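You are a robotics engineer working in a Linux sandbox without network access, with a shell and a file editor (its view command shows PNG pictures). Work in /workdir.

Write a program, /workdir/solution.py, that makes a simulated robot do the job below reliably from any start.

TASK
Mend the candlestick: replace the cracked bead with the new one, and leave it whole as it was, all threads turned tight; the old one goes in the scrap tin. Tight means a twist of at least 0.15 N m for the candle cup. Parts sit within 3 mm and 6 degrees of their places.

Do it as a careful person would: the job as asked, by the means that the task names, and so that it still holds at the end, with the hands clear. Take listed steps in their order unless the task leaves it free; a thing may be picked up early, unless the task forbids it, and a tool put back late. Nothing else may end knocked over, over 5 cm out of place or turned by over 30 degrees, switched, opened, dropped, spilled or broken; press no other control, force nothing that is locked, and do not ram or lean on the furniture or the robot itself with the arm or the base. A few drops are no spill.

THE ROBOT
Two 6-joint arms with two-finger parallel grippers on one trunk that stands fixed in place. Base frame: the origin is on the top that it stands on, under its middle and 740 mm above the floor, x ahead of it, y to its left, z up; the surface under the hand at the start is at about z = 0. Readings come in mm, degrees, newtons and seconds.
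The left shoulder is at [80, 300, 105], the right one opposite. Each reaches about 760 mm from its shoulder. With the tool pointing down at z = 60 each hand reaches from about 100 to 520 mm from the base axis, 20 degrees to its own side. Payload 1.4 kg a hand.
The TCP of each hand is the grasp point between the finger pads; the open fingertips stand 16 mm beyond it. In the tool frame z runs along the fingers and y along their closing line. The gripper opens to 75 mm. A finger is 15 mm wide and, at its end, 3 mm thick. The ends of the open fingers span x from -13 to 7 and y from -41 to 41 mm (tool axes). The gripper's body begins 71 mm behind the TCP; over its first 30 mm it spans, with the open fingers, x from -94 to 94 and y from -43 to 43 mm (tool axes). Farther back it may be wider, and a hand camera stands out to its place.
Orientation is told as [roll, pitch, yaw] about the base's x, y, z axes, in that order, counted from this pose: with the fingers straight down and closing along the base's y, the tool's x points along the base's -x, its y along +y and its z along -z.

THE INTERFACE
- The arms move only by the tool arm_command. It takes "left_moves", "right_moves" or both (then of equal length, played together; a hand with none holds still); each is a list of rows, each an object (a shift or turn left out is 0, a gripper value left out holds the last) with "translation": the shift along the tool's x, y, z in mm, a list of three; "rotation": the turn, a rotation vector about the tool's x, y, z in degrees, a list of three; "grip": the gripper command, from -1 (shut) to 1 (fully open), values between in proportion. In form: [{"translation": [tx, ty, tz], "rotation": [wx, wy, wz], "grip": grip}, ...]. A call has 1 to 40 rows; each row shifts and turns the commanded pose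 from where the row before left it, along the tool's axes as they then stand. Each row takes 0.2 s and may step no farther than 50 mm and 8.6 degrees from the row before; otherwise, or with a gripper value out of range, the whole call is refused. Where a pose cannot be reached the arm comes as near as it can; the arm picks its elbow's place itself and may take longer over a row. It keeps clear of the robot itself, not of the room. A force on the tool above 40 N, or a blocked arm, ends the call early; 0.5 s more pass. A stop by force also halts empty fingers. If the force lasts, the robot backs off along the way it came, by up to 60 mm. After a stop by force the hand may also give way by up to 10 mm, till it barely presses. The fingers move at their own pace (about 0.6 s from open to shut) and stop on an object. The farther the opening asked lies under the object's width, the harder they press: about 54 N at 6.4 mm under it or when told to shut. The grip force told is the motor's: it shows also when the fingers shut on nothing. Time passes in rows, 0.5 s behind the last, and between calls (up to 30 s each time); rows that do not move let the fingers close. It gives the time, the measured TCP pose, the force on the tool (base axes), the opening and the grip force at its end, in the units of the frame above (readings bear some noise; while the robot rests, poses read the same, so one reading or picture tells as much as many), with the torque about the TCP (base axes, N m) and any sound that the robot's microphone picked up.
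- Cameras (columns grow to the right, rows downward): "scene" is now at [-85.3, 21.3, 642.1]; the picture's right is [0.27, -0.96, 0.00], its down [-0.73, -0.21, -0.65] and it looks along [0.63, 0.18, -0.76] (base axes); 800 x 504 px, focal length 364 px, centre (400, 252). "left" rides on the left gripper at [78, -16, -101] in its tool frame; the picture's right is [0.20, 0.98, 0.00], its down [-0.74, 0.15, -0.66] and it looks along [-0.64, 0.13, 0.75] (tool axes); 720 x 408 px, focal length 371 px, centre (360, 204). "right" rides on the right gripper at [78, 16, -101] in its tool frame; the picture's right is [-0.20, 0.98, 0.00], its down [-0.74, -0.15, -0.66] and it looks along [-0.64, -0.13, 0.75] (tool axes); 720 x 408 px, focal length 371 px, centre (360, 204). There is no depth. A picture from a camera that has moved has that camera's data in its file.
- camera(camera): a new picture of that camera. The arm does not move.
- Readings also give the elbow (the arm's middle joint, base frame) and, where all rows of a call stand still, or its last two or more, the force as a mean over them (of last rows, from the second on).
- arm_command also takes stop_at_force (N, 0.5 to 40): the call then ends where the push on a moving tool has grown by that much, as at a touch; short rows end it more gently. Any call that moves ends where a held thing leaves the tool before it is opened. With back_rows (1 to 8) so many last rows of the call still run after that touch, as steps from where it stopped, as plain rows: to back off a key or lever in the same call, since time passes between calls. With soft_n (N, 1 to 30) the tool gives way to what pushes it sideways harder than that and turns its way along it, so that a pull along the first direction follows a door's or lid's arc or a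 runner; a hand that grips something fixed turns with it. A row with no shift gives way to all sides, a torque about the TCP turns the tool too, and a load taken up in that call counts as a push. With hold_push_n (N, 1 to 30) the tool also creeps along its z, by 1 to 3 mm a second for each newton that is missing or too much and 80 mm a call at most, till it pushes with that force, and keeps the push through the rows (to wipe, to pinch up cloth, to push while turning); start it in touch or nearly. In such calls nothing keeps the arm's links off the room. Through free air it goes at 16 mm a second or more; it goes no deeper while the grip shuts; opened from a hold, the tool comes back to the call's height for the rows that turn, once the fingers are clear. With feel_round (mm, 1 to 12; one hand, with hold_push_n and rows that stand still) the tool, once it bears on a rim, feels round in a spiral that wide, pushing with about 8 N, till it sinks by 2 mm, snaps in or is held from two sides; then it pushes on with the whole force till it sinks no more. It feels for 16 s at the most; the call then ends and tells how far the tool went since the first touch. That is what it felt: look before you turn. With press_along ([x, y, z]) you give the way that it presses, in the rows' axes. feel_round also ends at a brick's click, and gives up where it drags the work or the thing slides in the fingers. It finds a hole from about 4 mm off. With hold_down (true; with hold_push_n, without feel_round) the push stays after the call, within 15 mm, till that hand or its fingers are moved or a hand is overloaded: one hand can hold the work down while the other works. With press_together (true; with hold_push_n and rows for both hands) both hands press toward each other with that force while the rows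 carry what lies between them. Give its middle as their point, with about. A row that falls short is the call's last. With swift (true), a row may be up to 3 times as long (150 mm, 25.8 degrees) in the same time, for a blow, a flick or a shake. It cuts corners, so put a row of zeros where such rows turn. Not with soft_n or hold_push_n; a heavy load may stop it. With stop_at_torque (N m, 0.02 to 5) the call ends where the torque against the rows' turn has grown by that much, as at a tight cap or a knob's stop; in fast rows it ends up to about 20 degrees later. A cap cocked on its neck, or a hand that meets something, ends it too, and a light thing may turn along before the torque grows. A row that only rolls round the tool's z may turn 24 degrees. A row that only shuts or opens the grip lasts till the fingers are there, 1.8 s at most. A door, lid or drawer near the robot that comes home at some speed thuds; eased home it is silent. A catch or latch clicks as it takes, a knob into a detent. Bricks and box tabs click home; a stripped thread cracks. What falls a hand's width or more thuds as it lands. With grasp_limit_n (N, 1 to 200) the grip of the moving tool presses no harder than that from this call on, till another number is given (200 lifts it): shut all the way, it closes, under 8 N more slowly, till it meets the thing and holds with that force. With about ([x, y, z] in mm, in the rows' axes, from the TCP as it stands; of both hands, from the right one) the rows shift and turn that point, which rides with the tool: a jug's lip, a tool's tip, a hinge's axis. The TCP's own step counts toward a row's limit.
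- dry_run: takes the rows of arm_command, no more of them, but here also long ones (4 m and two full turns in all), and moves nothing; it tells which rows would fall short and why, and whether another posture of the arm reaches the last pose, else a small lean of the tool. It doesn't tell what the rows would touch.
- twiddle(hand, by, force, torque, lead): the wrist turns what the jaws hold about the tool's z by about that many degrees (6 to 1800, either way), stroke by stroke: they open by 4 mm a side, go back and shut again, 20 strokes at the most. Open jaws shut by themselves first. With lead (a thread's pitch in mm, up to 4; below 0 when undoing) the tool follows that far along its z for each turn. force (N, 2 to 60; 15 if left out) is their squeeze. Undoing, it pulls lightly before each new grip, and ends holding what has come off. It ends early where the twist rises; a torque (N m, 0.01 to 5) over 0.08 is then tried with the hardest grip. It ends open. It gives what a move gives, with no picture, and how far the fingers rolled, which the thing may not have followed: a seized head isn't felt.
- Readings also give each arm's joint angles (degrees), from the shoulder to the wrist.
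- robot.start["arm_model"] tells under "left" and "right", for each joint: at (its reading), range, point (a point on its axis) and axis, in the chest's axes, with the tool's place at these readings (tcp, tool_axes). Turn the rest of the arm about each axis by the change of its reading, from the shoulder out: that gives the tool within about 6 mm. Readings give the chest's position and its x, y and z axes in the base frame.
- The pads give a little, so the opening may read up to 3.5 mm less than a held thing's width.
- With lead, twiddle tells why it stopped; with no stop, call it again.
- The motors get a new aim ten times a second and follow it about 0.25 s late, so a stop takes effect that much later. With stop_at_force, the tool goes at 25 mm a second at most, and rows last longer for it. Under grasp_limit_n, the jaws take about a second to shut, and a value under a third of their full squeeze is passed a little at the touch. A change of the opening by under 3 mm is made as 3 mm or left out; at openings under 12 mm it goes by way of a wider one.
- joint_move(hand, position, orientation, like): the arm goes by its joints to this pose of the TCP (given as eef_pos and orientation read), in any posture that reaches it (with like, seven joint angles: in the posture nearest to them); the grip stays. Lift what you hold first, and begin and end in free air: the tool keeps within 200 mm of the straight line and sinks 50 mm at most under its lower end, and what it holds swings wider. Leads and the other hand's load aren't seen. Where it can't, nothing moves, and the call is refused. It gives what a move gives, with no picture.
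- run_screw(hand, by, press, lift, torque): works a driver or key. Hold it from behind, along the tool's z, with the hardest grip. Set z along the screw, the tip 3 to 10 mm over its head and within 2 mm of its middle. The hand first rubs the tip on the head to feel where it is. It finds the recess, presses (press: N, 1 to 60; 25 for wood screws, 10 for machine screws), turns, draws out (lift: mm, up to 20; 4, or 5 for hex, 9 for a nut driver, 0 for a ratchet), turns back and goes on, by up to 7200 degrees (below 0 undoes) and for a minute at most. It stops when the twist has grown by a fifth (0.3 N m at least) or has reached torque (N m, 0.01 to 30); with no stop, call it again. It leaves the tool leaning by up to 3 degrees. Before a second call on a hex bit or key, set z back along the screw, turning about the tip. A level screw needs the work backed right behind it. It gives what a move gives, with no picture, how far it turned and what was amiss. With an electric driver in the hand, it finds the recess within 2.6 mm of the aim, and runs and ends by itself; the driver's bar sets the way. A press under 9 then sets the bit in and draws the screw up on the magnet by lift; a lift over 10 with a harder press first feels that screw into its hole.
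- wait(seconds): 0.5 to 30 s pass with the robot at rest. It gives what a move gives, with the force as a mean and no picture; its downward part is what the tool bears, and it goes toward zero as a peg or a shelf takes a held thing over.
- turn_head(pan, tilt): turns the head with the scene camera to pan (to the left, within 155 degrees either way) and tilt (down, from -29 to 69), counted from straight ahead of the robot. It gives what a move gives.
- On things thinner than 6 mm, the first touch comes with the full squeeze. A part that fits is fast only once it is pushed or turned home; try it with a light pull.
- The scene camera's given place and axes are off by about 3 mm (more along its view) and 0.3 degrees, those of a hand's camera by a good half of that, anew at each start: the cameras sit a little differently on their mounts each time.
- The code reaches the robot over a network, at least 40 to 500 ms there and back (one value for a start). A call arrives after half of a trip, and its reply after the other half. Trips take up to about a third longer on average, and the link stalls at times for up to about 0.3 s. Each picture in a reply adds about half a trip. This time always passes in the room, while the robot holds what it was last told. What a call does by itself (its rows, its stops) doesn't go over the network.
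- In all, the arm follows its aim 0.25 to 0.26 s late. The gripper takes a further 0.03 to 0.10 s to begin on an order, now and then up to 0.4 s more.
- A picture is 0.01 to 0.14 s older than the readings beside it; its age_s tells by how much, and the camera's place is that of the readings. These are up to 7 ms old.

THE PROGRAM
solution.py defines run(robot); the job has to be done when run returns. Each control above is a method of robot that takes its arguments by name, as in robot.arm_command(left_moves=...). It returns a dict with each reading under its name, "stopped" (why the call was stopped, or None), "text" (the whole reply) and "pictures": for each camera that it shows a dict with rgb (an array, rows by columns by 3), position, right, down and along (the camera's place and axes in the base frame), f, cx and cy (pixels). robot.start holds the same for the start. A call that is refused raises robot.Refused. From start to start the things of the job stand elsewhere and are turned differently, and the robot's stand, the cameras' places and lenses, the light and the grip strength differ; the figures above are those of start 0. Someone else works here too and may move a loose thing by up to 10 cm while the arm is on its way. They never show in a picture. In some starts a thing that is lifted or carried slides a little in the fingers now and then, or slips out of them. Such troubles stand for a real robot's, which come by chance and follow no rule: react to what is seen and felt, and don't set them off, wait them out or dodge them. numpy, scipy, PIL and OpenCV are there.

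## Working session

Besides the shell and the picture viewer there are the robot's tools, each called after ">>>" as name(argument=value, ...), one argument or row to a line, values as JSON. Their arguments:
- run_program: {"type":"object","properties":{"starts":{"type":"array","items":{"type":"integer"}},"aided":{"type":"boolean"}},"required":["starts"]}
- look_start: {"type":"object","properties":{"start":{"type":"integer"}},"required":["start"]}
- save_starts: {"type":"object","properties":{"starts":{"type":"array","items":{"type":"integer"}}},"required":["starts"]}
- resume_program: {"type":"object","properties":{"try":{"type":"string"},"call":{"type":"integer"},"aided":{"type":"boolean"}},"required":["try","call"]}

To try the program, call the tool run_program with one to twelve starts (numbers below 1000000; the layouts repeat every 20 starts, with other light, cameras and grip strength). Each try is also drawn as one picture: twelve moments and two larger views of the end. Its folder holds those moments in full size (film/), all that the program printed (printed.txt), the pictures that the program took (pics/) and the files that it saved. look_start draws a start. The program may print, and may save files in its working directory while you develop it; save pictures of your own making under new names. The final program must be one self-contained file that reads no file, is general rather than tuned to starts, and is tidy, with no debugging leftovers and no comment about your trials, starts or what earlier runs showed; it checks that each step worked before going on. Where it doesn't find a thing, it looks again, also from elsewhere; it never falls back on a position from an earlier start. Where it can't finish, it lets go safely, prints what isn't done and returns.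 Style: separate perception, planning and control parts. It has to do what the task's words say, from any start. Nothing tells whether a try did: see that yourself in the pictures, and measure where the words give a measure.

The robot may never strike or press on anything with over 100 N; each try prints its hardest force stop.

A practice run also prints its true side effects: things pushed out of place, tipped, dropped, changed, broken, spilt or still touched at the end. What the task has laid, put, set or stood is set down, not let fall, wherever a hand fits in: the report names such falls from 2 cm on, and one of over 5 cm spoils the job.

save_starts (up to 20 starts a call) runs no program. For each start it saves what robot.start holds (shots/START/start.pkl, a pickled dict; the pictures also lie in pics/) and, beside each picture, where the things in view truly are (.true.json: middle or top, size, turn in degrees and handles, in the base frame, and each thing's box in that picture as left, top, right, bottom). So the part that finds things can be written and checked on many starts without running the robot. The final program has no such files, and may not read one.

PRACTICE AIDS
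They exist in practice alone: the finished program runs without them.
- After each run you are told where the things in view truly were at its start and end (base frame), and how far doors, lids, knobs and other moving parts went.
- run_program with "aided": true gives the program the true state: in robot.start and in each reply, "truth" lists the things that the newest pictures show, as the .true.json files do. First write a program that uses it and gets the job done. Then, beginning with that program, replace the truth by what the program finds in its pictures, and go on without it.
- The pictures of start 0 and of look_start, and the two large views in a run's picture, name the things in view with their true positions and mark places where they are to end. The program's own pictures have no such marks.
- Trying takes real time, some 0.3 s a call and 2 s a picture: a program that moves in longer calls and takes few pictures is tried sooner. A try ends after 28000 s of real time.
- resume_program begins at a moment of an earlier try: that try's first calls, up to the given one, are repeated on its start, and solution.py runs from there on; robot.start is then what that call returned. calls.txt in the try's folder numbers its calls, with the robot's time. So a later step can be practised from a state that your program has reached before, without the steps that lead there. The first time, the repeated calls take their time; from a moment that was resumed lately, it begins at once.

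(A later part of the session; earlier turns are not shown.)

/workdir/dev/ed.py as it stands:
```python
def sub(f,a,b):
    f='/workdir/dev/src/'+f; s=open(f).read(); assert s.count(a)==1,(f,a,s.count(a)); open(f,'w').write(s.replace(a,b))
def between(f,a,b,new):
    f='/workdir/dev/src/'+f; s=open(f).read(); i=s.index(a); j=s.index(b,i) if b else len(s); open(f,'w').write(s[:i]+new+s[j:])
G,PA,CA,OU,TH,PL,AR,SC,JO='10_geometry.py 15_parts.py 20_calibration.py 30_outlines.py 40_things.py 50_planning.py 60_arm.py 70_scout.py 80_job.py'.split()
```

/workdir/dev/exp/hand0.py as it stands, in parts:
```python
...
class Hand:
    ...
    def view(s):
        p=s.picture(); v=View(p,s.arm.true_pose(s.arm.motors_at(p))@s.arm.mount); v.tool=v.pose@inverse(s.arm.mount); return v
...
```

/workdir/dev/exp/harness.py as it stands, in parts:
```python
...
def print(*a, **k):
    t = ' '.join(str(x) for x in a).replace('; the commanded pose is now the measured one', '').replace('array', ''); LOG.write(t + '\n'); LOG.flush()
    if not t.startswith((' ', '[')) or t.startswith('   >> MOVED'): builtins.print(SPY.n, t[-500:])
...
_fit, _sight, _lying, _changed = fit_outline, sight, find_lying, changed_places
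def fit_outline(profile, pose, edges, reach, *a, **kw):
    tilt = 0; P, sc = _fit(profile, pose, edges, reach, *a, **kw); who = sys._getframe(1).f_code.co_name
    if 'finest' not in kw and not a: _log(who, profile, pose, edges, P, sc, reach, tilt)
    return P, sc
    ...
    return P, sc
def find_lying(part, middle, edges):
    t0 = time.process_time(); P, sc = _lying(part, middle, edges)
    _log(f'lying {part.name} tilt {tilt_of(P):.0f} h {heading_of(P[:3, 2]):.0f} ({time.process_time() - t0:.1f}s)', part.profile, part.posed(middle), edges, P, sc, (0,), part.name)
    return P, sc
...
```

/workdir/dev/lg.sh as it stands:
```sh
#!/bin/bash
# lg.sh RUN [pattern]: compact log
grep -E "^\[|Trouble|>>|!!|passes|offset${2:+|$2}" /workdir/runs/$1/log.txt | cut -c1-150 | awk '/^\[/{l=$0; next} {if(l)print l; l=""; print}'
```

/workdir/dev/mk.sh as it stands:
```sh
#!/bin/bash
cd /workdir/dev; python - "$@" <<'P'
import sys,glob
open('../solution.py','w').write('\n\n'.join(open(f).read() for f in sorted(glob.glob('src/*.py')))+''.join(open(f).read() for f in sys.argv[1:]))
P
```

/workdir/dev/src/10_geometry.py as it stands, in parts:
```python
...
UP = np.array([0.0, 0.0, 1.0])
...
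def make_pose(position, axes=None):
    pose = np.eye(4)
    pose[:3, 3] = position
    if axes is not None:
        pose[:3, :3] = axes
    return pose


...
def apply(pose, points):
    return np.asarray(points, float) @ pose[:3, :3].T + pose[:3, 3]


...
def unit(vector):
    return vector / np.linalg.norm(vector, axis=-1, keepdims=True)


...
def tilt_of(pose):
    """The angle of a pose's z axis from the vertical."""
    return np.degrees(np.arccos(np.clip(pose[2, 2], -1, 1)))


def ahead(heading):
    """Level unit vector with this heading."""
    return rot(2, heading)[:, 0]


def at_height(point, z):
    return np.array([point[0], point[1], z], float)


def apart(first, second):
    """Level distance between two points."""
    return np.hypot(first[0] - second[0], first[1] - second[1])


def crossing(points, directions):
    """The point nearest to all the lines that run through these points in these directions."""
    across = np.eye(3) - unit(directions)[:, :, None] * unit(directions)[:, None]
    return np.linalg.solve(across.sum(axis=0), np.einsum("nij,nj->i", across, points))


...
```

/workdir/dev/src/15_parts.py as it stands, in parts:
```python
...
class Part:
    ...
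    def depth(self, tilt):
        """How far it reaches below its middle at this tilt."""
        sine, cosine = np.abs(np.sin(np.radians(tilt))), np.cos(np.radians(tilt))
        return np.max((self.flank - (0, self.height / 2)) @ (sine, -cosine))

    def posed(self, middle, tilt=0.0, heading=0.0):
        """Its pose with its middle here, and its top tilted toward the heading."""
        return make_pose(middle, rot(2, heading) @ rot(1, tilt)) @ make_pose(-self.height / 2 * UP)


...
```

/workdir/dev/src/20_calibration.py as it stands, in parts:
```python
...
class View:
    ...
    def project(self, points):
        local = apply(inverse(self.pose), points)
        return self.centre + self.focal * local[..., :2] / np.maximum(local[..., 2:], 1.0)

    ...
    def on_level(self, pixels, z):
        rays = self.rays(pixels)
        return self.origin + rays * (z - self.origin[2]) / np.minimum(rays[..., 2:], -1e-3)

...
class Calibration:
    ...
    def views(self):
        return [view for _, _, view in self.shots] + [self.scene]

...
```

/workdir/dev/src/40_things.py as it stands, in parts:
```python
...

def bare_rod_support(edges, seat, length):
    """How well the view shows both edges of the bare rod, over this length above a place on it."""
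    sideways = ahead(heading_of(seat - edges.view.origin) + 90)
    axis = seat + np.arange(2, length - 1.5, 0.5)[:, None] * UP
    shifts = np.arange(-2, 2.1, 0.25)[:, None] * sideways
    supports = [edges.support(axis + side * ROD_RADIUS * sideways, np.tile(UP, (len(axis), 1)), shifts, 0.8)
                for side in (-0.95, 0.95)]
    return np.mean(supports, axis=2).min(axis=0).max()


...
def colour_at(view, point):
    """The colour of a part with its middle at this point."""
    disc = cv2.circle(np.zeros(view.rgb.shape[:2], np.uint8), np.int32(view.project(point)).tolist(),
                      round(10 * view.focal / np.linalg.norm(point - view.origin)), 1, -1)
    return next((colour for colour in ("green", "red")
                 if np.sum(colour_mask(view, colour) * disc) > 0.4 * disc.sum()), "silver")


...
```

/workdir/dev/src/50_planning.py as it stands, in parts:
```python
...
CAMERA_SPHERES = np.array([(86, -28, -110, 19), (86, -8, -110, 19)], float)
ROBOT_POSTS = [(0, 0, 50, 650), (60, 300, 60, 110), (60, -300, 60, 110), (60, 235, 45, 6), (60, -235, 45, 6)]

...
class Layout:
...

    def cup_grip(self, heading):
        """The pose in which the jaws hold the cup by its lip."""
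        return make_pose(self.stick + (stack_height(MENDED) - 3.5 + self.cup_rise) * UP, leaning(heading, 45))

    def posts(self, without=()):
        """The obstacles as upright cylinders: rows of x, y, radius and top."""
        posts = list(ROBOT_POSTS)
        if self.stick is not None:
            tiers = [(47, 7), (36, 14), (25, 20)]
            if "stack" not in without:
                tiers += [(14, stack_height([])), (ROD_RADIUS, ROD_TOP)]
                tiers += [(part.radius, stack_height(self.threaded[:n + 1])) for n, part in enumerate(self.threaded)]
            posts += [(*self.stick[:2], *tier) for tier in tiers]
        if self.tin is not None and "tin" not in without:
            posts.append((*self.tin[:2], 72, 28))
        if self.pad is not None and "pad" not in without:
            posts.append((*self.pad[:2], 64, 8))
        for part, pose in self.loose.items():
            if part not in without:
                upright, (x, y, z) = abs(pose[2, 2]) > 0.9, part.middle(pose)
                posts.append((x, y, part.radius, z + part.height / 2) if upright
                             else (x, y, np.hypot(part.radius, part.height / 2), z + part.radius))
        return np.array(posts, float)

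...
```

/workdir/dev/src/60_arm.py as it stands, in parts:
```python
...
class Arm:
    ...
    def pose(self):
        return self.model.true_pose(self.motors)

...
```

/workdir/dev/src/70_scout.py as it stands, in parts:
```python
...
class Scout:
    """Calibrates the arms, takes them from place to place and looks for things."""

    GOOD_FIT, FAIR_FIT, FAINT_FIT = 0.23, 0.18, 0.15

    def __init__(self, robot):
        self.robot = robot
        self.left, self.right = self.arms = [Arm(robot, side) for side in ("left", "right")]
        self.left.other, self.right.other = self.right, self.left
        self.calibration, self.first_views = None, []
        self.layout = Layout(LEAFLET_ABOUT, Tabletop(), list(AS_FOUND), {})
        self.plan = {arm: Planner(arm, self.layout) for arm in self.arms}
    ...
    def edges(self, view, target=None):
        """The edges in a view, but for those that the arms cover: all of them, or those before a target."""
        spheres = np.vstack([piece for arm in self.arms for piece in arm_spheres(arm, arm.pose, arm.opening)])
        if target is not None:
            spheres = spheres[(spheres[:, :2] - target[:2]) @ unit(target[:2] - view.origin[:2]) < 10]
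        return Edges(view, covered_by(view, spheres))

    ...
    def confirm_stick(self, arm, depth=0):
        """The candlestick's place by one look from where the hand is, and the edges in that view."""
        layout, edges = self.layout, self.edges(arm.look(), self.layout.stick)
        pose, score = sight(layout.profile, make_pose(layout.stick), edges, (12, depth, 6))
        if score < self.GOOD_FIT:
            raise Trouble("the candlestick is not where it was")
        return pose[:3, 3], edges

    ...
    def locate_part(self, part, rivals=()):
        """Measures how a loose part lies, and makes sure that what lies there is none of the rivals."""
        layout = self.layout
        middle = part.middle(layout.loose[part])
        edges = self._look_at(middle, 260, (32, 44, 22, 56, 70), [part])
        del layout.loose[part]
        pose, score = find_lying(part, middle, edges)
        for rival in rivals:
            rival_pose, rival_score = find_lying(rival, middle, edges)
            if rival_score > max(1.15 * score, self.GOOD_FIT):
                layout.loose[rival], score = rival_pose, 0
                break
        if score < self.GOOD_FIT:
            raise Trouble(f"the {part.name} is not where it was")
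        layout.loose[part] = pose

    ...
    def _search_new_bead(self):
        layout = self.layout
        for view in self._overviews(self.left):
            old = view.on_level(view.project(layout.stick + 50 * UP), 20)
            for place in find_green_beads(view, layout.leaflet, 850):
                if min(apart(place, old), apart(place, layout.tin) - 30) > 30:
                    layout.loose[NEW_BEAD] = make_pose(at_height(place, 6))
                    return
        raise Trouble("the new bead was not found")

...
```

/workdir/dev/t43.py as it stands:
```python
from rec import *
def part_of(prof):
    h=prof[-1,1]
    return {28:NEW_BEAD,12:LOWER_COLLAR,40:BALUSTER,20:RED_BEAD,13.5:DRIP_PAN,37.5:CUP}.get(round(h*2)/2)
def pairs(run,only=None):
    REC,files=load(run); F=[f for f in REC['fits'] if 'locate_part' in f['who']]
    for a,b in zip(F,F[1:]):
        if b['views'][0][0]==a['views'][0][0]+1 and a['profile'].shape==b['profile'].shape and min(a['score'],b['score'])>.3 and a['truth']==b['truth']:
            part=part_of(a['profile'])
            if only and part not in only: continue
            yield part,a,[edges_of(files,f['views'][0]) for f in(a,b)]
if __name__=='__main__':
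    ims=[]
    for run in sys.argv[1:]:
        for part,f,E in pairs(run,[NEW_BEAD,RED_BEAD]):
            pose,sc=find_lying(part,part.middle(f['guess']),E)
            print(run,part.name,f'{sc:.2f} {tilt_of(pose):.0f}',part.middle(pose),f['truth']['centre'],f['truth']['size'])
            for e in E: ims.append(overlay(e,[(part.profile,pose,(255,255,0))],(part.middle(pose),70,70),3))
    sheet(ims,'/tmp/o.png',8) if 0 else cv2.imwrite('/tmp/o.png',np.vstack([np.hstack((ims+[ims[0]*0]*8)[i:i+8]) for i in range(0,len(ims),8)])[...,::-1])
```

View /tmp/o.png

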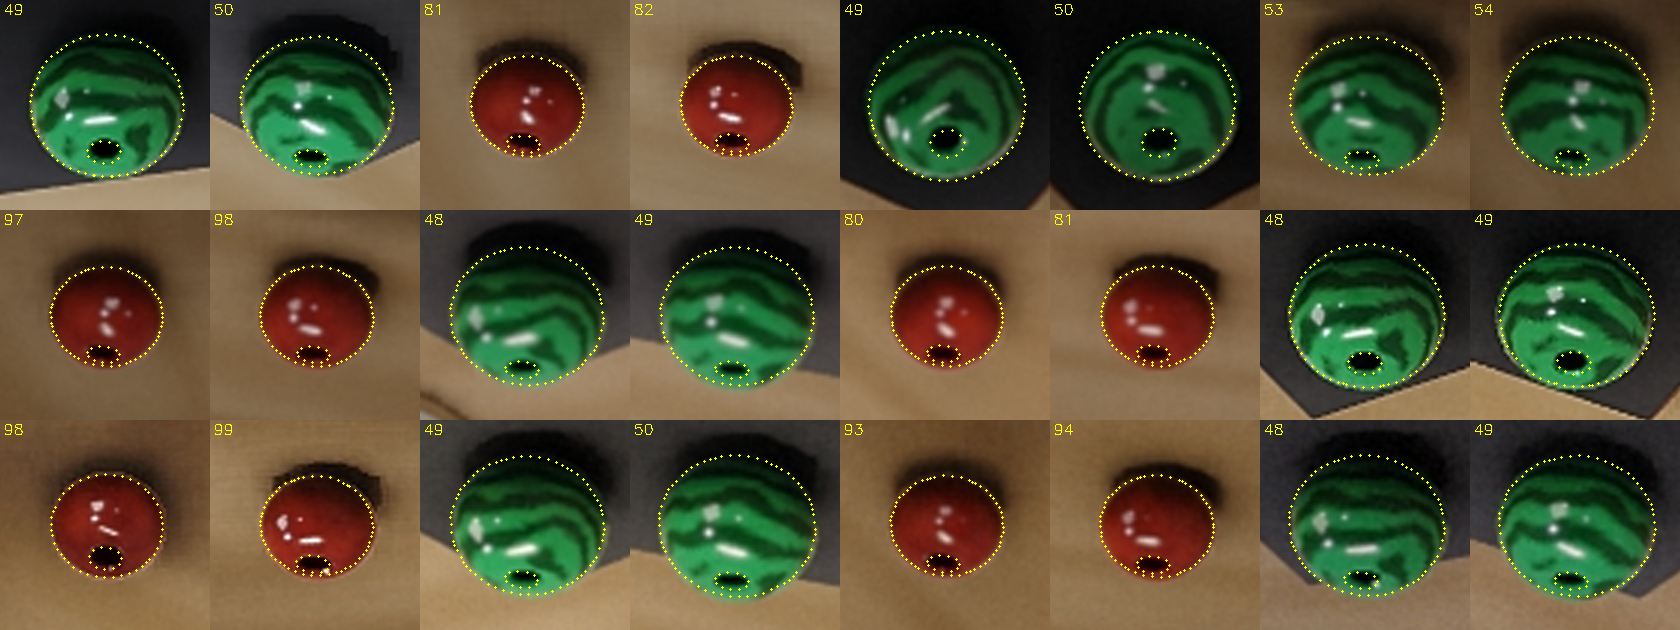

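```bash
cd /workdir/dev; cat > /tmp/e.py <<'E'
from ed import *
between(TH,"def find_lying(","def bare_rod_support",'''def find_lying(part, middle, edges, floor):
    """The pose of a part near this place, whichever way it lies, and how well it fits the views.

    Each view is fitted by itself; the place is where their lines of sight cross. With one view, the part is
    taken to lie on the given level.
    """
    def fit(attitude, reach, finest):
        guess = middle
        if len(edges) == 1:
            guess = edges[0].view.on_level(edges[0].view.project(middle), floor + part.depth(attitude[0]))
        poses, scores = zip(*(fit_outline(part.profile, part.posed(guess, *attitude), [one], (reach, reach, 0),
                                          one.view.pose[:3, :3], finest) for one in edges))
        darkness = np.mean([bore_darkness(part, pose, one.view) for pose, one in zip(poses, edges)])
        merit = np.mean(scores) * (1 + 0.1 * (attitude[0] == 0)) + 0.1 * darkness
        middles = np.array([part.middle(pose) for pose in poses])
        return merit, np.mean(scores), crossing(eyes, middles - eyes) if len(edges) == 2 else middles[0], attitude

    eyes = np.array([one.view.origin for one in edges])
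    resting = [(tilt, heading) for tilt in part.rests for heading in (range(0, 360, 20) if tilt % 180 else [0])]
    for reach, finest in ((18, 1), (7, 0.5)):
        fits = sorted((fit(attitude, reach, finest) for attitude in resting), key=lambda one: -one[0])
        _, score, middle, attitude = fits[0]
        resting = [(0, 0)] + [one[3] for one in fits[:10]]
    for step in (10, 5) if attitude[0] % 180 else ():
        near = itertools.product(*(angle + np.array([-step, 0, step]) for angle in attitude))
        _, score, middle, attitude = max((fit(one, 6, 0.5) for one in near), key=lambda one: one[0])
    plausible = (abs(middle[2] - floor - part.depth(attitude[0])) < 16
                 and all(colour_at(one.view, middle) == part.colour for one in edges))
    return part.posed(middle, *attitude), score * plausible


def bore_darkness(part, pose, view):
    """How much darker than its surroundings (0 to 1) the view is where it should look into the bore."""
    facing = unit(view.origin - pose[:3, 3]) @ pose[:3, 2]
    ring = [radius * ahead(angle) for radius in (1, 7) for angle in range(0, 360, 45)]
    pixels = np.float32(view.project(apply(pose, ring + part.height * (facing > 0) * UP)))
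    inner, outer = cv2.remap(view.rgb, pixels.reshape(2, 8, 2), None, cv2.INTER_LINEAR).max(axis=2).mean(axis=1)
    return np.clip(1 - (inner + 1) / (outer + 1), 0, 1) * (abs(facing) > 0.2)


''')
sub(SC,"        pose, score = find_lying(part, middle, edges)","        floor = layout.floor_at(middle)\n        pose, score = find_lying(part, middle, edges, floor)")
sub(SC,"find_lying(rival, middle, edges)","find_lying(rival, middle, edges, floor)")
sub(PL,'''    def cup_grip(self''','''    def floor_at(self, place):
        """The height of what a thing at this place lies on."""
        return PAD_HEIGHT if apart(place, self.pad) < 52 else 0.0

    def cup_grip(self''')
sub(PL,"posts.append((*self.pad[:2], 64, 8))","posts.append((*self.pad[:2], 64, PAD_HEIGHT))")
sub(PL,"ROBOT_POSTS = [","PAD_HEIGHT = 8.0\nROBOT_POSTS = [")
sub(SC,"make_pose(at_height(place, 6))","make_pose(at_height(place, PAD_HEIGHT))")
s=open('/workdir/dev/exp/harness.py').read()
s=s.replace("def find_lying(part, middle, edges):","def find_lying(part, middle, edges, floor):").replace("_lying(part, middle, edges)\n","_lying(part, middle, edges, floor)\n")
open('/workdir/dev/exp/harness.py','w').write(s)
E
./py /tmp/e.py; cat > t44.py <<'E'
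from t43 import *
for run in sys.argv[1:]:
    out=[]
    for part,f,E in pairs(run):
        fl=8 if f['truth']['centre'][2]>part.height/2+4 else 0
        r=[find_lying(part,part.middle(f['guess']),e,fl) for e in(E,E[:1],E[1:])]
        out.append(part.name[:6]+' '+'/'.join(f'{sc:.2f}'[1:]+(f' T{tilt_of(p):.0f}' if tilt_of(p)>1 else '') for p,sc in r))
    print(run,'; '.join(out),flush=True)
E
(OMP_NUM_THREADS=1 ./py t44.py 042_start31 042_start32 042_start33 041_start26 041_start27 > /tmp/a1 2>&1 & OMP_NUM_THREADS=1 ./py t44.py 042_start34 042_start37 042_start38 041_start28 041_start29 > /tmp/a2 2>&1; wait); cat /tmp/a1 /tmp/a2; grep -h '"black bead pad"' -A12 ../shots/0/pics/*scene*.true.json | head -20 | tr -d ' \n' | cut -c1-300
```

```text
042_start31 new be .60/.62/.59; lower  .51/.47/.44; balust .46/.33/.32; lower  .49/.49/.47; red be .62/.52/.58; drip p .67/.49/.45; candle .49/.43/.41
042_start32 new be .60/.58/.61; new be .56/.52/.55; balust .45/.48/.45; balust .41/.38/.46; lower  .53/.50/.49; red be .59/.59/.60; drip p .65/.58/.56; candle .52/.63/.37
042_start33 new be .57/.57/.58; lower  .50/.50/.48; balust .43/.49/.45; lower  .51/.52/.51; red be .58/.59/.59; drip p .64/.66/.64; candle .48/.49/.49
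Traceback (most recent call last):
  File "/workdir/dev/t44.py", line 4, in <module>
    for part,f,E in pairs(run):
                    ~~~~~^^^^^
  File "/workdir/dev/t43.py", line 6, in pairs
    REC,files=load(run); F=[f for f in REC['fits'] if 'locate_part' in f['who']]
              ~~~~^^^^^
  File "/workdir/dev/rec.py", line 5, in load
    d=f'../runs/{run}'; REC=pickle.load(open(d+'/log.pkl','rb'))
                                        ~~~~^^^^^^^^^^^^^^^^^^^
FileNotFoundError: [Errno 2] No such file or directory: '../runs/041_start26/log.pkl'
042_start34 new be .57/.54/.55; lower  .51/.51/.50; balust .41/.37/.41; lower  .53/.54/.52; lower  .54/.58/.50; lower  .47/.50/.50; lower  .52/.50/.58; red be .62/.66/.55; drip p .67/.68/.62; candle .49/.47/.47
042_start37 new be .57/.56/.58; lower  .54/.51/.47; balust .42/.41/.41; balust .48/.42/.50; lower  .50/.51/.49; red be .55/.52/.54; drip p .63/.60/.56; candle .49/.46/.46
042_start38 new be .54/.52/.56; lower  .49/.50/.49; balust .44/.47/.41; lower  .51/.52/.50; drip p .63/.62/.66; candle .48/.47/.50
041_start28 new be .58/.58/.57; lower  .52/.50/.51; balust .44/.48/.43; lower  .51/.51/.50; red be .63/.59/.69; drip p .65/.67/.64; candle .51/.54/.49
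041_start29 new be .53/.49/.58; lower  .53/.50/.43; balust .46/.41/.43; lower  .51/.51/.51; red be .60/.54/.52; drip p .64/.58/.56; candle .50/.47/.42
{"time_s":0.0,"things":[{"name":"candlestickfoot","centre":[310.0,150.0,85.0],"size":[94.0,94.0,170.0],"yaw":-117.0,"tilt":0,"foot_top_z":[0.0,170.0],"box":[368,283,414,322]},{"name":"newbead","centre":[328.0,350.0,22.0],"size":[36.0,36.0,28.0],"yaw":-95.0,"tilt":0,"foot_top_z":[8.0,36.0],"box":[296
```

```bash
cd /workdir/dev; cat > /tmp/e.py <<'E'
from ed import *
sub(SC,"    GOOD_FIT, FAIR_FIT, FAINT_FIT = 0.23, 0.18, 0.15","    SURE_FIT, GOOD_FIT, FAIR_FIT, FAINT_FIT = 0.29, 0.23, 0.18, 0.15")
sub(SC,"max(1.15 * score, self.GOOD_FIT)","max(1.15 * score, self.SURE_FIT)")
sub(SC,'''                break
        if score < self.GOOD_FIT:''','''                break
        if score < self.SURE_FIT:''')
E
./py /tmp/e.py; ./mk.sh exp/harness.py; cd ../runs; for f in */log.txt; do grep -B400 "left the tool" $f | grep -E "^\[|left the tool" | grep -B1 "!!.*left the tool" | cut -c1-90 | tr '\n' ' ' | sed "s|^|$f |"; grep -h "^SLIP" $f | cut -c1-120; done 2>/dev/null | cut -c1-330; echo; ls 042_start36; tail -c 1500 042_start36/printed.txt | head -5
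```

```text
037_start24/log.txt [194 440s] take_from_rod    !! 201 453.7 stopped in row 6 (left hand): the held thing left the tool None twist 0.0  037_start28/log.txt [446 935s] _hold_foot     !! 531 1153.7 stopped in row 8 (left hand): the held thing left the tool None twist 0.0 037_start30/log.txt [359 780s] take_from_table upper collar 
042_start36/log.txt [194 420s] park left baluster    !! 195 423.4 stopped in row 15 (left hand): the held thing left the tool None twist 0.0 SLIP ['silver baluster'] [148.7, 13.5, 133.2] [([108.0, 2.0, 20.0], 121)]

calls.txt
film
film.png
log.pkl
log.txt
pics
printed.txt
solution.py
195 SLIP ['silver baluster'] [148.7, 13.5, 133.2] [([108.0, 2.0, 20.0], 121)]
195 Trouble: stopped in row 15 (left hand): the held thing left the tool.
324    >> MOVED candle cup [438.0, 214.0, 19.0] [456.0, 156.0, 19.0] 0
325    >> MOVED candle cup [456.0, 156.0, 19.0] [462.0, 137.0, 19.0] 0
338 Trouble: the baluster was not found.
```

>>> run_program(
  starts=[39,40,41,42,43,44],
  aided=true,
)

```text
start 39: the program ran to its end; ended at 1197 s after 577 calls; force stops 0; side effects: none; picture: runs/043_start39/film.png
truly, at the start (base frame, mm): candlestick foot middle [322.0, 50.0, 85.0], turned -84.0 degrees; new bead middle [232.0, 313.0, 22.0], turned -91.0 degrees; silver collar middle [322.0, 50.0, 70.0], turned -84.0 degrees; silver baluster middle [322.0, 50.0, 96.0], turned -84.0 degrees; silver collar middle [322.0, 50.0, 122.0], turned -84.0 degrees; drip pan middle [322.0, 50.0, 155.0], turned -84.0 degrees; candle cup middle [322.0, 50.0, 180.0], turned -84.0 degrees; cracked bead middle [322.0, 50.0, 50.0], turned -84.0 degrees; stick tin top [197.0, -137.0, 4.0], turned -116.0 degrees; black bead pad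 middle [232.0, 313.0, 4.0], turned -91.0 degrees; candlestick leaflet middle [511.0, 117.0, 133.0], turned -88.0 degrees; scrap tin middle [197.0, -137.0, 14.0], turned -116.0 degrees
truly, at the end (base frame, mm): candlestick foot middle [322.0, 50.0, 85.0], turned -82.0 degrees; new bead middle [322.0, 50.0, 50.0], turned -139.0 degrees; silver collar middle [323.0, 50.0, 70.0], turned -82.0 degrees; silver baluster middle [322.0, 50.0, 96.0], turned -67.0 degrees; silver collar middle [323.0, 50.0, 122.0], turned -68.0 degrees; jasper bead middle [323.0, 50.0, 138.0], turned -84.0 degrees; drip pan middle [323.0, 50.0, 155.0], turned -84.0 degrees; candle cup middle [322.0, 50.0, 180.0], turned -146.0 degrees; cracked bead middle [199.0, -138.0, 20.0], turned -58.0 degrees; stick tin top [198.0, -137.0, 4.0], turned -116.0 degrees; black bead pad middle [232.0, 314.0, 4.0], turned -91.0 degrees; scrap tin middle [198.0, -137.0, 14.0], turned -116.0 degrees; candlestick leaflet middle [511.0, 117.0, 133.0], turned -88.0 degrees
566 CUP -0.21 -64.0 from -5.0
577 The candlestick is mended, and the cracked bead is in the scrap tin.
577 END 577 1196.7 118 cpu 71

start 40: the program ran to its end; ended at 1510 s after 645 calls; force stops 0; side effects: none; picture: runs/043_start40/film.png
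truly, at the start (base frame, mm): candlestick foot middle [310.0, 150.0, 85.0], turned -117.0 degrees; new bead middle [328.0, 350.0, 22.0], turned -95.0 degrees; silver collar middle [310.0, 150.0, 70.0], turned -117.0 degrees; silver baluster middle [310.0, 150.0, 96.0], turned -117.0 degrees; silver collar middle [310.0, 150.0, 122.0], turned -117.0 degrees; drip pan middle [310.0, 150.0, 155.0], turned -117.0 degrees; candle cup middle [310.0, 150.0, 180.0], turned -117.0 degrees; cracked bead middle [310.0, 150.0, 50.0], turned -117.0 degrees; stick tin top [304.0, -136.0, 4.0], turned -80.0 degrees; black bead pad middle [328.0, 350.0, 4.0], turned -95.0 degrees; scrap tin middle [304.0, -136.0, 14.0], turned -80.0 degrees; candlestick leaflet middle [611.0, 62.0, 133.0], turned -85.0 degrees
truly, at the end (base frame, mm): candlestick foot middle [297.0, 155.0, 85.0], turned -129.0 degrees; new bead middle [298.0, 155.0, 50.0], turned -121.0 degrees; silver collar middle [298.0, 154.0, 70.0], turned -89.0 degrees; silver baluster middle [298.0, 154.0, 96.0], turned -127.0 degrees; silver collar middle [298.0, 155.0, 122.0], turned -35.0 degrees; jasper bead middle [298.0, 154.0, 138.0], turned -110.0 degrees; drip pan middle [298.0, 154.0, 155.0], turned -135.0 degrees; candle cup middle [297.0, 155.0, 180.0], turned -161.0 degrees; cracked bead middle [304.0, -137.0, 21.0], turned -165.0 degrees; stick tin top [304.0, -136.0, 4.0], turned -80.0 degrees; black bead pad middle [329.0, 351.0, 4.0], turned -95.0 degrees; scrap tin middle [304.0, -136.0, 14.0], turned -80.0 degrees
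192 SLIP ['silver collar'] [258.1, 544.1, 35.1] [([297.0, 155.0, 70.0], 0), ([221.0, 502.0, 6.0], 0)]
192 Trouble: stopped in row 3 (left hand): the held thing left the tool.
479 SLIP ['candle cup'] [435.5, 278.3, 70.5] [([439.0, 276.0, 19.0], 0)]
479 Trouble: stopped in row 8 (left hand): the held thing left the tool.
633 CUP -0.19 -32.0 from 24.0
645 The candlestick is mended, and the cracked bead is in the scrap tin.
645 END 645 1509.0 133 cpu 85

start 41: the program ran to its end; ended at 1579 s after 673 calls; force stops 0; side effects: none; picture: runs/043_start41/film.png
truly, at the start (base frame, mm): candlestick foot middle [226.0, -52.0, 85.0], turned -103.0 degrees; new bead middle [277.0, 211.0, 22.0], turned -92.0 degrees; silver collar middle [226.0, -52.0, 70.0], turned -103.0 degrees; silver baluster middle [226.0, -52.0, 96.0], turned -103.0 degrees; silver collar middle [226.0, -52.0, 122.0], turned -103.0 degrees; drip pan middle [226.0, -52.0, 155.0], turned -103.0 degrees; candle cup middle [226.0, -52.0, 180.0], turned -103.0 degrees; cracked bead middle [226.0, -52.0, 50.0], turned -103.0 degrees; stick tin top [285.0, -207.0, 4.0], turned -70.0 degrees; scrap tin middle [285.0, -207.0, 14.0], turned -70.0 degrees; black bead pad middle [277.0, 211.0, 4.0], turned -92.0 degrees; candlestick leaflet middle [518.0, -7.0, 133.0], turned -80.0 degrees
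truly, at the end (base frame, mm): candlestick foot middle [224.0, -50.0, 85.0], turned -103.0 degrees; new bead middle [224.0, -50.0, 50.0], turned -85.0 degrees; silver collar middle [224.0, -50.0, 70.0], turned -104.0 degrees; silver baluster middle [225.0, -50.0, 96.0], turned -117.0 degrees; silver collar middle [224.0, -50.0, 122.0], turned -103.0 degrees; drip pan middle [224.0, -50.0, 155.0], turned -91.0 degrees; candle cup middle [272.0, 135.0, 16.0], turned 94.0 degrees; cracked bead middle [277.0, -209.0, 18.0], turned -122.0 degrees; stick tin top [285.0, -207.0, 4.0], turned -70.0 degrees; black bead pad middle [277.0, 211.0, 4.0], turned -92.0 degrees; scrap tin middle [285.0, -207.0, 14.0], turned -70.0 degrees
260 SLIP ['new bead'] [272.2, 219.9, 63.5] [([271.0, 209.0, 22.0], 0)]
260 Trouble: stopped in row 7 (left hand): the held thing left the tool.
492 SLIP ['candle cup'] [304.0, 75.0, 177.8] [([272.0, 96.0, 16.0], 84)]
492 Trouble: stopped in row 6 (left hand): the held thing left the tool.
517 Trouble: the hands have no room at the candle cup.
529 Trouble: the hands have no room at the candle cup.
541 Trouble: the hands have no room at the candle cup.
553 Trouble: the hands have no room at the candle cup.
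565 Trouble: the hands have no room at the candle cup.
577 Trouble: the hands have no room at the candle cup.
589 Trouble: the hands have no room at the candle cup.
601 Trouble: the hands have no room at the candle cup.
613 Trouble: the hands have no room at the candle cup.
625 Trouble: the hands have no room at the candle cup.
637 Trouble: the hands have no room at the candle cup.
649 Trouble: the hands have no room at the candle cup.
661 Trouble: the hands have no room at the candle cup.
673 Trouble: the hands have no room at the candle cup.
673 Not done: the candle cup is not on the rod; the candle cup has not been turned tight.
673 END 673 1578.8 171 cpu 141

start 42: the program ran to its end; ended at 2905 s after 1064 calls; force stops 0; side effects: none; picture: runs/043_start42/film.png
truly, at the start (base frame, mm): candlestick foot middle [193.0, 152.0, 85.0], turned -61.0 degrees; new bead middle [256.0, 341.0, 22.0], turned -85.0 degrees; silver collar middle [193.0, 152.0, 70.0], turned -61.0 degrees; silver baluster middle [193.0, 152.0, 96.0], turned -61.0 degrees; silver collar middle [193.0, 152.0, 122.0], turned -61.0 degrees; drip pan middle [193.0, 152.0, 155.0], turned -61.0 degrees; candle cup middle [193.0, 152.0, 180.0], turned -61.0 degrees; cracked bead middle [193.0, 152.0, 50.0], turned -61.0 degrees; stick tin top [332.0, -65.0, 4.0], turned -66.0 degrees; black bead pad middle [256.0, 341.0, 4.0], turned -85.0 degrees; candlestick leaflet middle [553.0, 174.0, 133.0], turned -98.0 degrees; scrap tin middle [332.0, -65.0, 14.0], turned -66.0 degrees
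truly, at the end (base frame, mm): candlestick foot middle [193.0, 150.0, 85.0], turned -60.0 degrees; new bead middle [193.0, 150.0, 50.0], turned -116.0 degrees; silver collar middle [419.0, 510.0, 6.0], turned 84.0 degrees; silver baluster middle [380.0, 260.0, 20.0], turned -46.0 degrees; silver collar middle [400.0, 529.0, 6.0], turned -4.0 degrees; jasper bead middle [200.0, 600.0, 10.0], turned 29.0 degrees; drip pan middle [288.0, 548.0, 7.0], turned 26.0 degrees; candle cup middle [375.0, 176.0, 19.0], turned -29.0 degrees; cracked bead middle [324.0, -73.0, 18.0], turned -94.0 degrees; stick tin top [332.0, -65.0, 4.0], turned -66.0 degrees; black bead pad middle [256.0, 341.0, 4.0], turned -85.0 degrees; candlestick leaflet middle [553.0, 174.0, 133.0], turned -98.0 degrees
285 SLIP ['new bead'] [364.6, 80.3, 62.9] [([365.0, 85.0, 14.0], 0)]
285 Trouble: stopped in row 7 (left hand): the held thing left the tool.
349 SLIP ['silver collar'] [454.8, 460.2, 164.0] [([419.0, 510.0, 6.0], 0), ([400.0, 529.0, 6.0], 0)]
349 Trouble: stopped in row 6 (left hand): the held thing left the tool.
401 Trouble: the lower collar was not found.
453 Trouble: the lower collar was not found.
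503 Trouble: the lower collar was not found.
556 Trouble: the lower collar was not found.
607 Trouble: the lower collar was not found.
658 Trouble: the lower collar was not found.
711 Trouble: the lower collar was not found.
762 Trouble: the lower collar was not found.
810 Trouble: the lower collar was not found.
860 Trouble: the lower collar was not found.
914 Trouble: the lower collar was not found.
962 Trouble: the lower collar was not found.
1010 Trouble: the lower collar was not found.
1063 Trouble: the lower collar was not found.
1064 Not done: the lower collar is not on the rod; the baluster is not on the rod; the upper collar is not on the rod; the red bead is not on the rod; the drip pan is not on the rod; the candle cup is not on the rod; the candle cup has not been turned tight.
1064 END 1064 2904.8 388 cpu 275

start 43: the program ran to its end; ended at 1667 s after 672 calls; force stops 0; side effects: none; picture: runs/043_start43/film.png
truly, at the start (base frame, mm): candlestick foot middle [127.0, 107.0, 85.0], turned -104.0 degrees; silver collar middle [127.0, 107.0, 70.0], turned -104.0 degrees; silver baluster middle [127.0, 107.0, 96.0], turned -104.0 degrees; silver collar middle [127.0, 107.0, 122.0], turned -104.0 degrees; drip pan middle [127.0, 107.0, 155.0], turned -104.0 degrees; candle cup middle [127.0, 107.0, 180.0], turned -104.0 degrees; cracked bead middle [127.0, 107.0, 50.0], turned -104.0 degrees; stick tin top [204.0, -48.0, 4.0], turned -117.0 degrees; candlestick leaflet middle [470.0, 174.0, 133.0], turned -104.0 degrees; black bead pad middle [199.0, 367.0, 4.0], turned -92.0 degrees; scrap tin middle [204.0, -48.0, 14.0], turned -117.0 degrees
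truly, at the end (base frame, mm): candlestick foot middle [126.0, 112.0, 85.0], turned -112.0 degrees; new bead middle [126.0, 111.0, 50.0], turned 164.0 degrees; silver collar middle [126.0, 112.0, 70.0], turned 177.0 degrees; silver baluster middle [126.0, 111.0, 96.0], turned -93.0 degrees; silver collar middle [126.0, 111.0, 122.0], turned -168.0 degrees; jasper bead middle [126.0, 111.0, 138.0], turned -153.0 degrees; drip pan middle [126.0, 111.0, 155.0], turned -78.0 degrees; candle cup middle [126.0, 112.0, 180.0], turned -151.0 degrees; cracked bead middle [203.0, -55.0, 18.0], turned -140.0 degrees; stick tin top [204.0, -48.0, 4.0], turned -117.0 degrees; black bead pad middle [199.0, 367.0, 4.0], turned -92.0 degrees; candlestick leaflet middle [470.0, 174.0, 133.0], turned -104.0 degrees
334 Trouble: the new bead did not go down the rod.
662 CUP -0.18 -39.0 from 21.0
672 The candlestick is mended, and the cracked bead is in the scrap tin.
672 END 672 1665.7 133 cpu 84

start 44: the program ran to its end; ended at 1490 s after 665 calls; force stops 0; side effects: none; picture: runs/043_start44/film.png
truly, at the start (base frame, mm): candlestick foot middle [243.0, 39.0, 85.0], turned -68.0 degrees; new bead middle [297.0, 199.0, 22.0], turned -73.0 degrees; silver collar middle [243.0, 39.0, 70.0], turned -68.0 degrees; silver baluster middle [243.0, 39.0, 96.0], turned -68.0 degrees; silver collar middle [243.0, 39.0, 122.0], turned -68.0 degrees; drip pan middle [243.0, 39.0, 155.0], turned -68.0 degrees; candle cup middle [243.0, 39.0, 180.0], turned -68.0 degrees; cracked bead middle [243.0, 39.0, 50.0], turned -68.0 degrees; stick tin top [316.0, -184.0, 4.0], turned -67.0 degrees; black bead pad middle [297.0, 199.0, 4.0], turned -73.0 degrees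; scrap tin middle [316.0, -184.0, 14.0], turned -67.0 degrees; candlestick leaflet middle [587.0, 88.0, 133.0], turned -91.0 degrees
truly, at the end (base frame, mm): candlestick foot middle [249.0, 37.0, 85.0], turned -70.0 degrees; new bead middle [249.0, 37.0, 50.0], turned -63.0 degrees; silver collar middle [249.0, 36.0, 70.0], turned -73.0 degrees; silver baluster middle [249.0, 37.0, 96.0], turned -69.0 degrees; silver collar middle [249.0, 37.0, 122.0], turned -52.0 degrees; jasper bead middle [249.0, 37.0, 138.0], turned -69.0 degrees; drip pan middle [249.0, 37.0, 155.0], turned -51.0 degrees; candle cup middle [249.0, 37.0, 180.0], turned -118.0 degrees; cracked bead middle [312.0, -183.0, 20.0], turned -101.0 degrees; stick tin top [316.0, -184.0, 4.0], turned -67.0 degrees; black bead pad middle [297.0, 199.0, 4.0], turned -73.0 degrees; scrap tin middle [316.0, -184.0, 14.0], turned -67.0 degrees
356 Trouble: the upper collar did not find the rod.
494 Trouble: the candle cup is not seen in the jaws.
654 CUP -0.17 -48.0 from 2.0
665 The candlestick is mended, and the cracked bead is in the scrap tin.
665 END 665 1488.8 133 cpu 84
```

```bash
cd /workdir/dev; ./lg.sh 043_start41 'lying|changed' | awk '/SLIP|492/{p=1} p' | head -24 | cut -c1-220; echo; grep -E ">> foot" ../runs/043_start40/log.txt | head; ./lg.sh 043_start42 'lying|changed' | awk '/ 349 /{p=1} p' | head -30 | cut -c1-220
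```

```text
   !! 492 1024.4 stopped in row 6 (left hand): the held thing left the tool None twist -0.04 w 23.2 75.0 yaw -39.2
Trouble: stopped in row 6 (left hand): the held thing left the tool.
[503 1052s] find_on_table candle cup
   changed 27 115 [([274., 215.]), ([248., 135.]), ([273., -59.]), ([317., -63.]), ([501., 653.]), ([166., -45.]), ([ 136., -330.]), ([ 148., -351.]),
   lying candle cup tilt 89 h 100 (1.7s) #[116, 117] 0.14 at [270.6 201.1  17.5] d [ -3.2 -14.2  24.3] | candle cup err [-4.7 84.5  1.9] t84 y94.0
   lying candle cup tilt 84 h 175 (1.8s) #[118, 119] 0.46 at [284.9 135.   13. ] d [36.9  0.  19.8] | candle cup err [-5.7  1.6 -1. ] t84 y94.0
Trouble: the hands have no room at the candle cup.
[522 1105s] take_from_table candle cup
   lying candle cup tilt 84 h 175 (1.8s) #[122, 123] 0.45 at [284.3 134.7  13. ] d [18.  -1.9 16.7] | candle cup err [-6.3  1.3 -1.1] t84 y94.0
Trouble: the hands have no room at the candle cup.
[534 1143s] take_from_table candle cup
   lying candle cup tilt 84 h 175 (1.8s) #[126, 127] 0.46 at [284.3 134.7  13. ] d [18.6 -1.6 16.8] | candle cup err [-6.3  1.3 -1.1] t84 y94.0
Trouble: the hands have no room at the candle cup.
[546 1181s] take_from_table candle cup
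   lying candle cup tilt 84 h 175 (1.6s) #[130, 131] 0.46 at [284.6 134.9  12.5] d [18.9 -1.5 16.4] | candle cup err [-6.   1.5 -1.5] t84 y94.0
Trouble: the hands have no room at the candle cup.
[558 1218s] take_from_table candle cup
   lying candle cup tilt 84 h 175 (1.9s) #[134, 135] 0.45 at [284.6 134.7  13.3] d [18.6 -1.8 17.6] | candle cup err [-6.   1.3 -0.7] t84 y94.0
Trouble: the hands have no room at the candle cup.
[570 1256s] take_from_table candle cup
   lying candle cup tilt 84 h 175 (1.6s) #[138, 139] 0.46 at [284.7 134.4  12.9] d [18.6 -1.9 16.4] | candle cup err [-5.9  1.  -1.1] t84 y94.0
Trouble: the hands have no room at the candle cup.
[582 1294s] take_from_table candle cup
   lying candle cup tilt 84 h 175 (1.8s) #[142, 143] 0.45 at [285.  134.5  12.7] d [18.9 -1.6 16.6] | candle cup err [-5.6  1.1 -1.3] t84 y94.0

   >> foot 141 [310.0, 150.0, 85.0] [310.0, 152.0, 85.0] 0
   >> foot 175 [310.0, 152.0, 85.0] [297.0, 155.0, 85.0] 0
   >> foot 269 [297.0, 155.0, 85.0] [296.0, 152.0, 85.0] 0
   >> foot 576 [296.0, 152.0, 85.0] [295.0, 154.0, 85.0] 0
   >> foot 614 [295.0, 154.0, 85.0] [297.0, 154.0, 85.0] 0
   !! 349 877.7 stopped in row 6 (left hand): the held thing left the tool None twist 0.0 w 17.4 74.9 yaw 16.0
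Trouble: stopped in row 6 (left hand): the held thing left the tool.
[355 893s] find_on_table lower collar
   changed 26 75 [([243., 347.]), ([252., 520.]), ([346., 170.]), ([380., 503.]), ([488., 643.]), ([359., 260.]), ([217., 184.]), ([436., 699.]), ([45
   lying lower collar tilt 85 h -175 (1.1s) #[76, 77] 0.00 at [267.1 372.    3.3] d [24.2 25.3 -2.7] | silver baluster err [-118.9  111.5  -16.2] t0 y
   lying lower collar tilt 90 h 20 (1.2s) #[78, 79] 0.06 at [470.2 630.9  26.3] d [-18.2 -12.   20.3] | silver collar err [ 75.8 103.9  20.3] t0 y-4.0
   lying lower collar tilt 90 h 80 (0.6s) #[80] 0.13 at [432.1 710.3  14. ] d [-3.4 11.   8. ] | silver collar err [ 33.2 187.2   8. ] t0 y-4.0
   changed 27 81 [([242., 339.]), ([178., 590.]), ([256., 522.]), ([346., 170.]), ([377., 504.]), ([361., 260.]), ([215., 183.]), ([312., 213.]), ([25
   lying lower collar tilt 0 h 0 (0.8s) #[82, 83] 0.00 at [322.3 208.3  16. ] d [10.1 -4.6 10. ] | candle cup err [-52.7  32.3   3. ] t0 y-29.0
   lying candle cup tilt 94 h -80 (0.7s) #[82, 83] 0.14 at [326.3 228.8  23.9] d [14.1 15.9 30.7] | candle cup err [-45.5  34.3   3.6] t0 y-29.0
   lying baluster tilt 180 h 0 (0.4s) #[82, 83] 0.00 at [334.  205.2  23.8] d [21.8 -7.7 31.8] | candle cup err [-41.   29.2 -15.2] t0 y-29.0
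   lying lower collar tilt 80 h -60 (1.2s) #[84, 85] 0.02 at [251.9 215.   29. ] d [-7.4  5.4 23. ] | new bead err [ 61.8  59.9 -19.9] t0 y-116.0
   lying candle cup tilt 99 h -85 (1.3s) #[84, 85] 0.00 at [269.3 226.8  -4.3] d [10.  17.2  2.4] | candle cup err [-104.1   32.3  -26.3] t0 y-29.0
   lying baluster tilt 94 h 100 (1.2s) #[84, 85] 0.03 at [265.6 178.6  28.9] d [  6.4 -31.   36.9] | new bead err [ 69.2  48.3 -22.5] t0 y-116.0
   lying lower collar tilt 105 h 75 (1.2s) #[86, 87] 0.00 at [175.6  99.6  -6.6] d [ 10.1   2.1 -12.6] | new bead err [-15.9 -44.8 -58.1] t0 y-116.0
   changed 28 88 [([243., 345.]), ([252., 524.]), ([346., 170.]), ([377., 504.]), ([373., 265.]), ([ 473., -302.]), ([217., 184.]), ([ 526., -231.]), 
   lying lower collar tilt 90 h 170 (1.4s) #[89, 90] 0.04 at [ 478.6 -317.9   23.6] d [  5.2 -16.1  17.6] | cracked bead err [ 148.7 -243.9    5.6] t0
   lying lower collar tilt 0 h 0 (0.9s) #[91, 92] 0.04 at [ 529.  -253.6    9.5] d [  3.3 -22.4   3.5] | cracked bead err [ 205.  -180.6   -2.5] t0 y-
   lying lower collar tilt 0 h 0 (1.1s) #[93, 94] 0.00 at [ 585.3 -223.6   23.1] d [ 8.2  7.1 17.1] | cracked bead err [ 261.3 -150.6   11.1] t0 y-94.
Trouble: the lower collar was not found.
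[406 1044s] find_on_table lower collar
   changed 26 97 [([243., 345.]), ([252., 525.]), ([346., 170.]), ([377., 504.]), ([359., 260.]), ([217., 184.]), ([182., 100.]), ([ 114., -315.]), ([
   lying lower collar tilt 0 h 0 (1.2s) #[98, 99] 0.16 at [259.2 370.8  -1.2] d [16.1 25.8 -7.2] | silver baluster err [-120.8  110.8  -15.2] t0 y-46.
   lying lower collar tilt 95 h 130 (1.1s) #[100, 101] 0.00 at [203.8 108.2  -9.4] d [ 21.4   8.  -15.4] | new bead err [  7.  -37.3 -59.9] t0 y-116.0
   lying lower collar tilt 0 h 0 (0.5s) #[102] 0.13 at [  75.4 -370.4    1.2] d [-38.5 -55.6  -4.8] | cracked bead err [-248.6 -297.4  -10.8] t0 y-94.
   changed 27 103 [([242., 339.]), ([178., 592.]), ([256., 522.]), ([346., 170.]), ([377., 504.]), ([359., 260.]), ([215., 183.]), ([312., 213.]), ([2
   lying lower collar tilt 0 h 0 (0.9s) #[104, 105] 0.00 at [320.6 209.4  16.9] d [ 8.4 -3.5 10.9] | candle cup err [-54.4  33.4   3.9] t0 y-29.0
   lying candle cup tilt 0 h 0 (0.9s) #[104, 105] 0.11 at [319.3 209.4 -10.3] d [ 7.1 -3.5 -3.6] | candle cup err [-55.7  33.4 -10.6] t0 y-29.0
   lying baluster tilt 180 h 0 (0.9s) #[104, 105] 0.11 at [318.5 208.5  27.5] d [ 6.3 -4.4 35.5] | candle cup err [-56.5  32.5 -11.5] t0 y-29.0
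   lying lower collar tilt 75 h -15 (1.3s) #[106, 107] 0.00 at [273. 216.  -4.] d [ 13.7   6.4 -10. ] | candle cup err [-96.4  38.5 -21.4] t0 y-29.0
```

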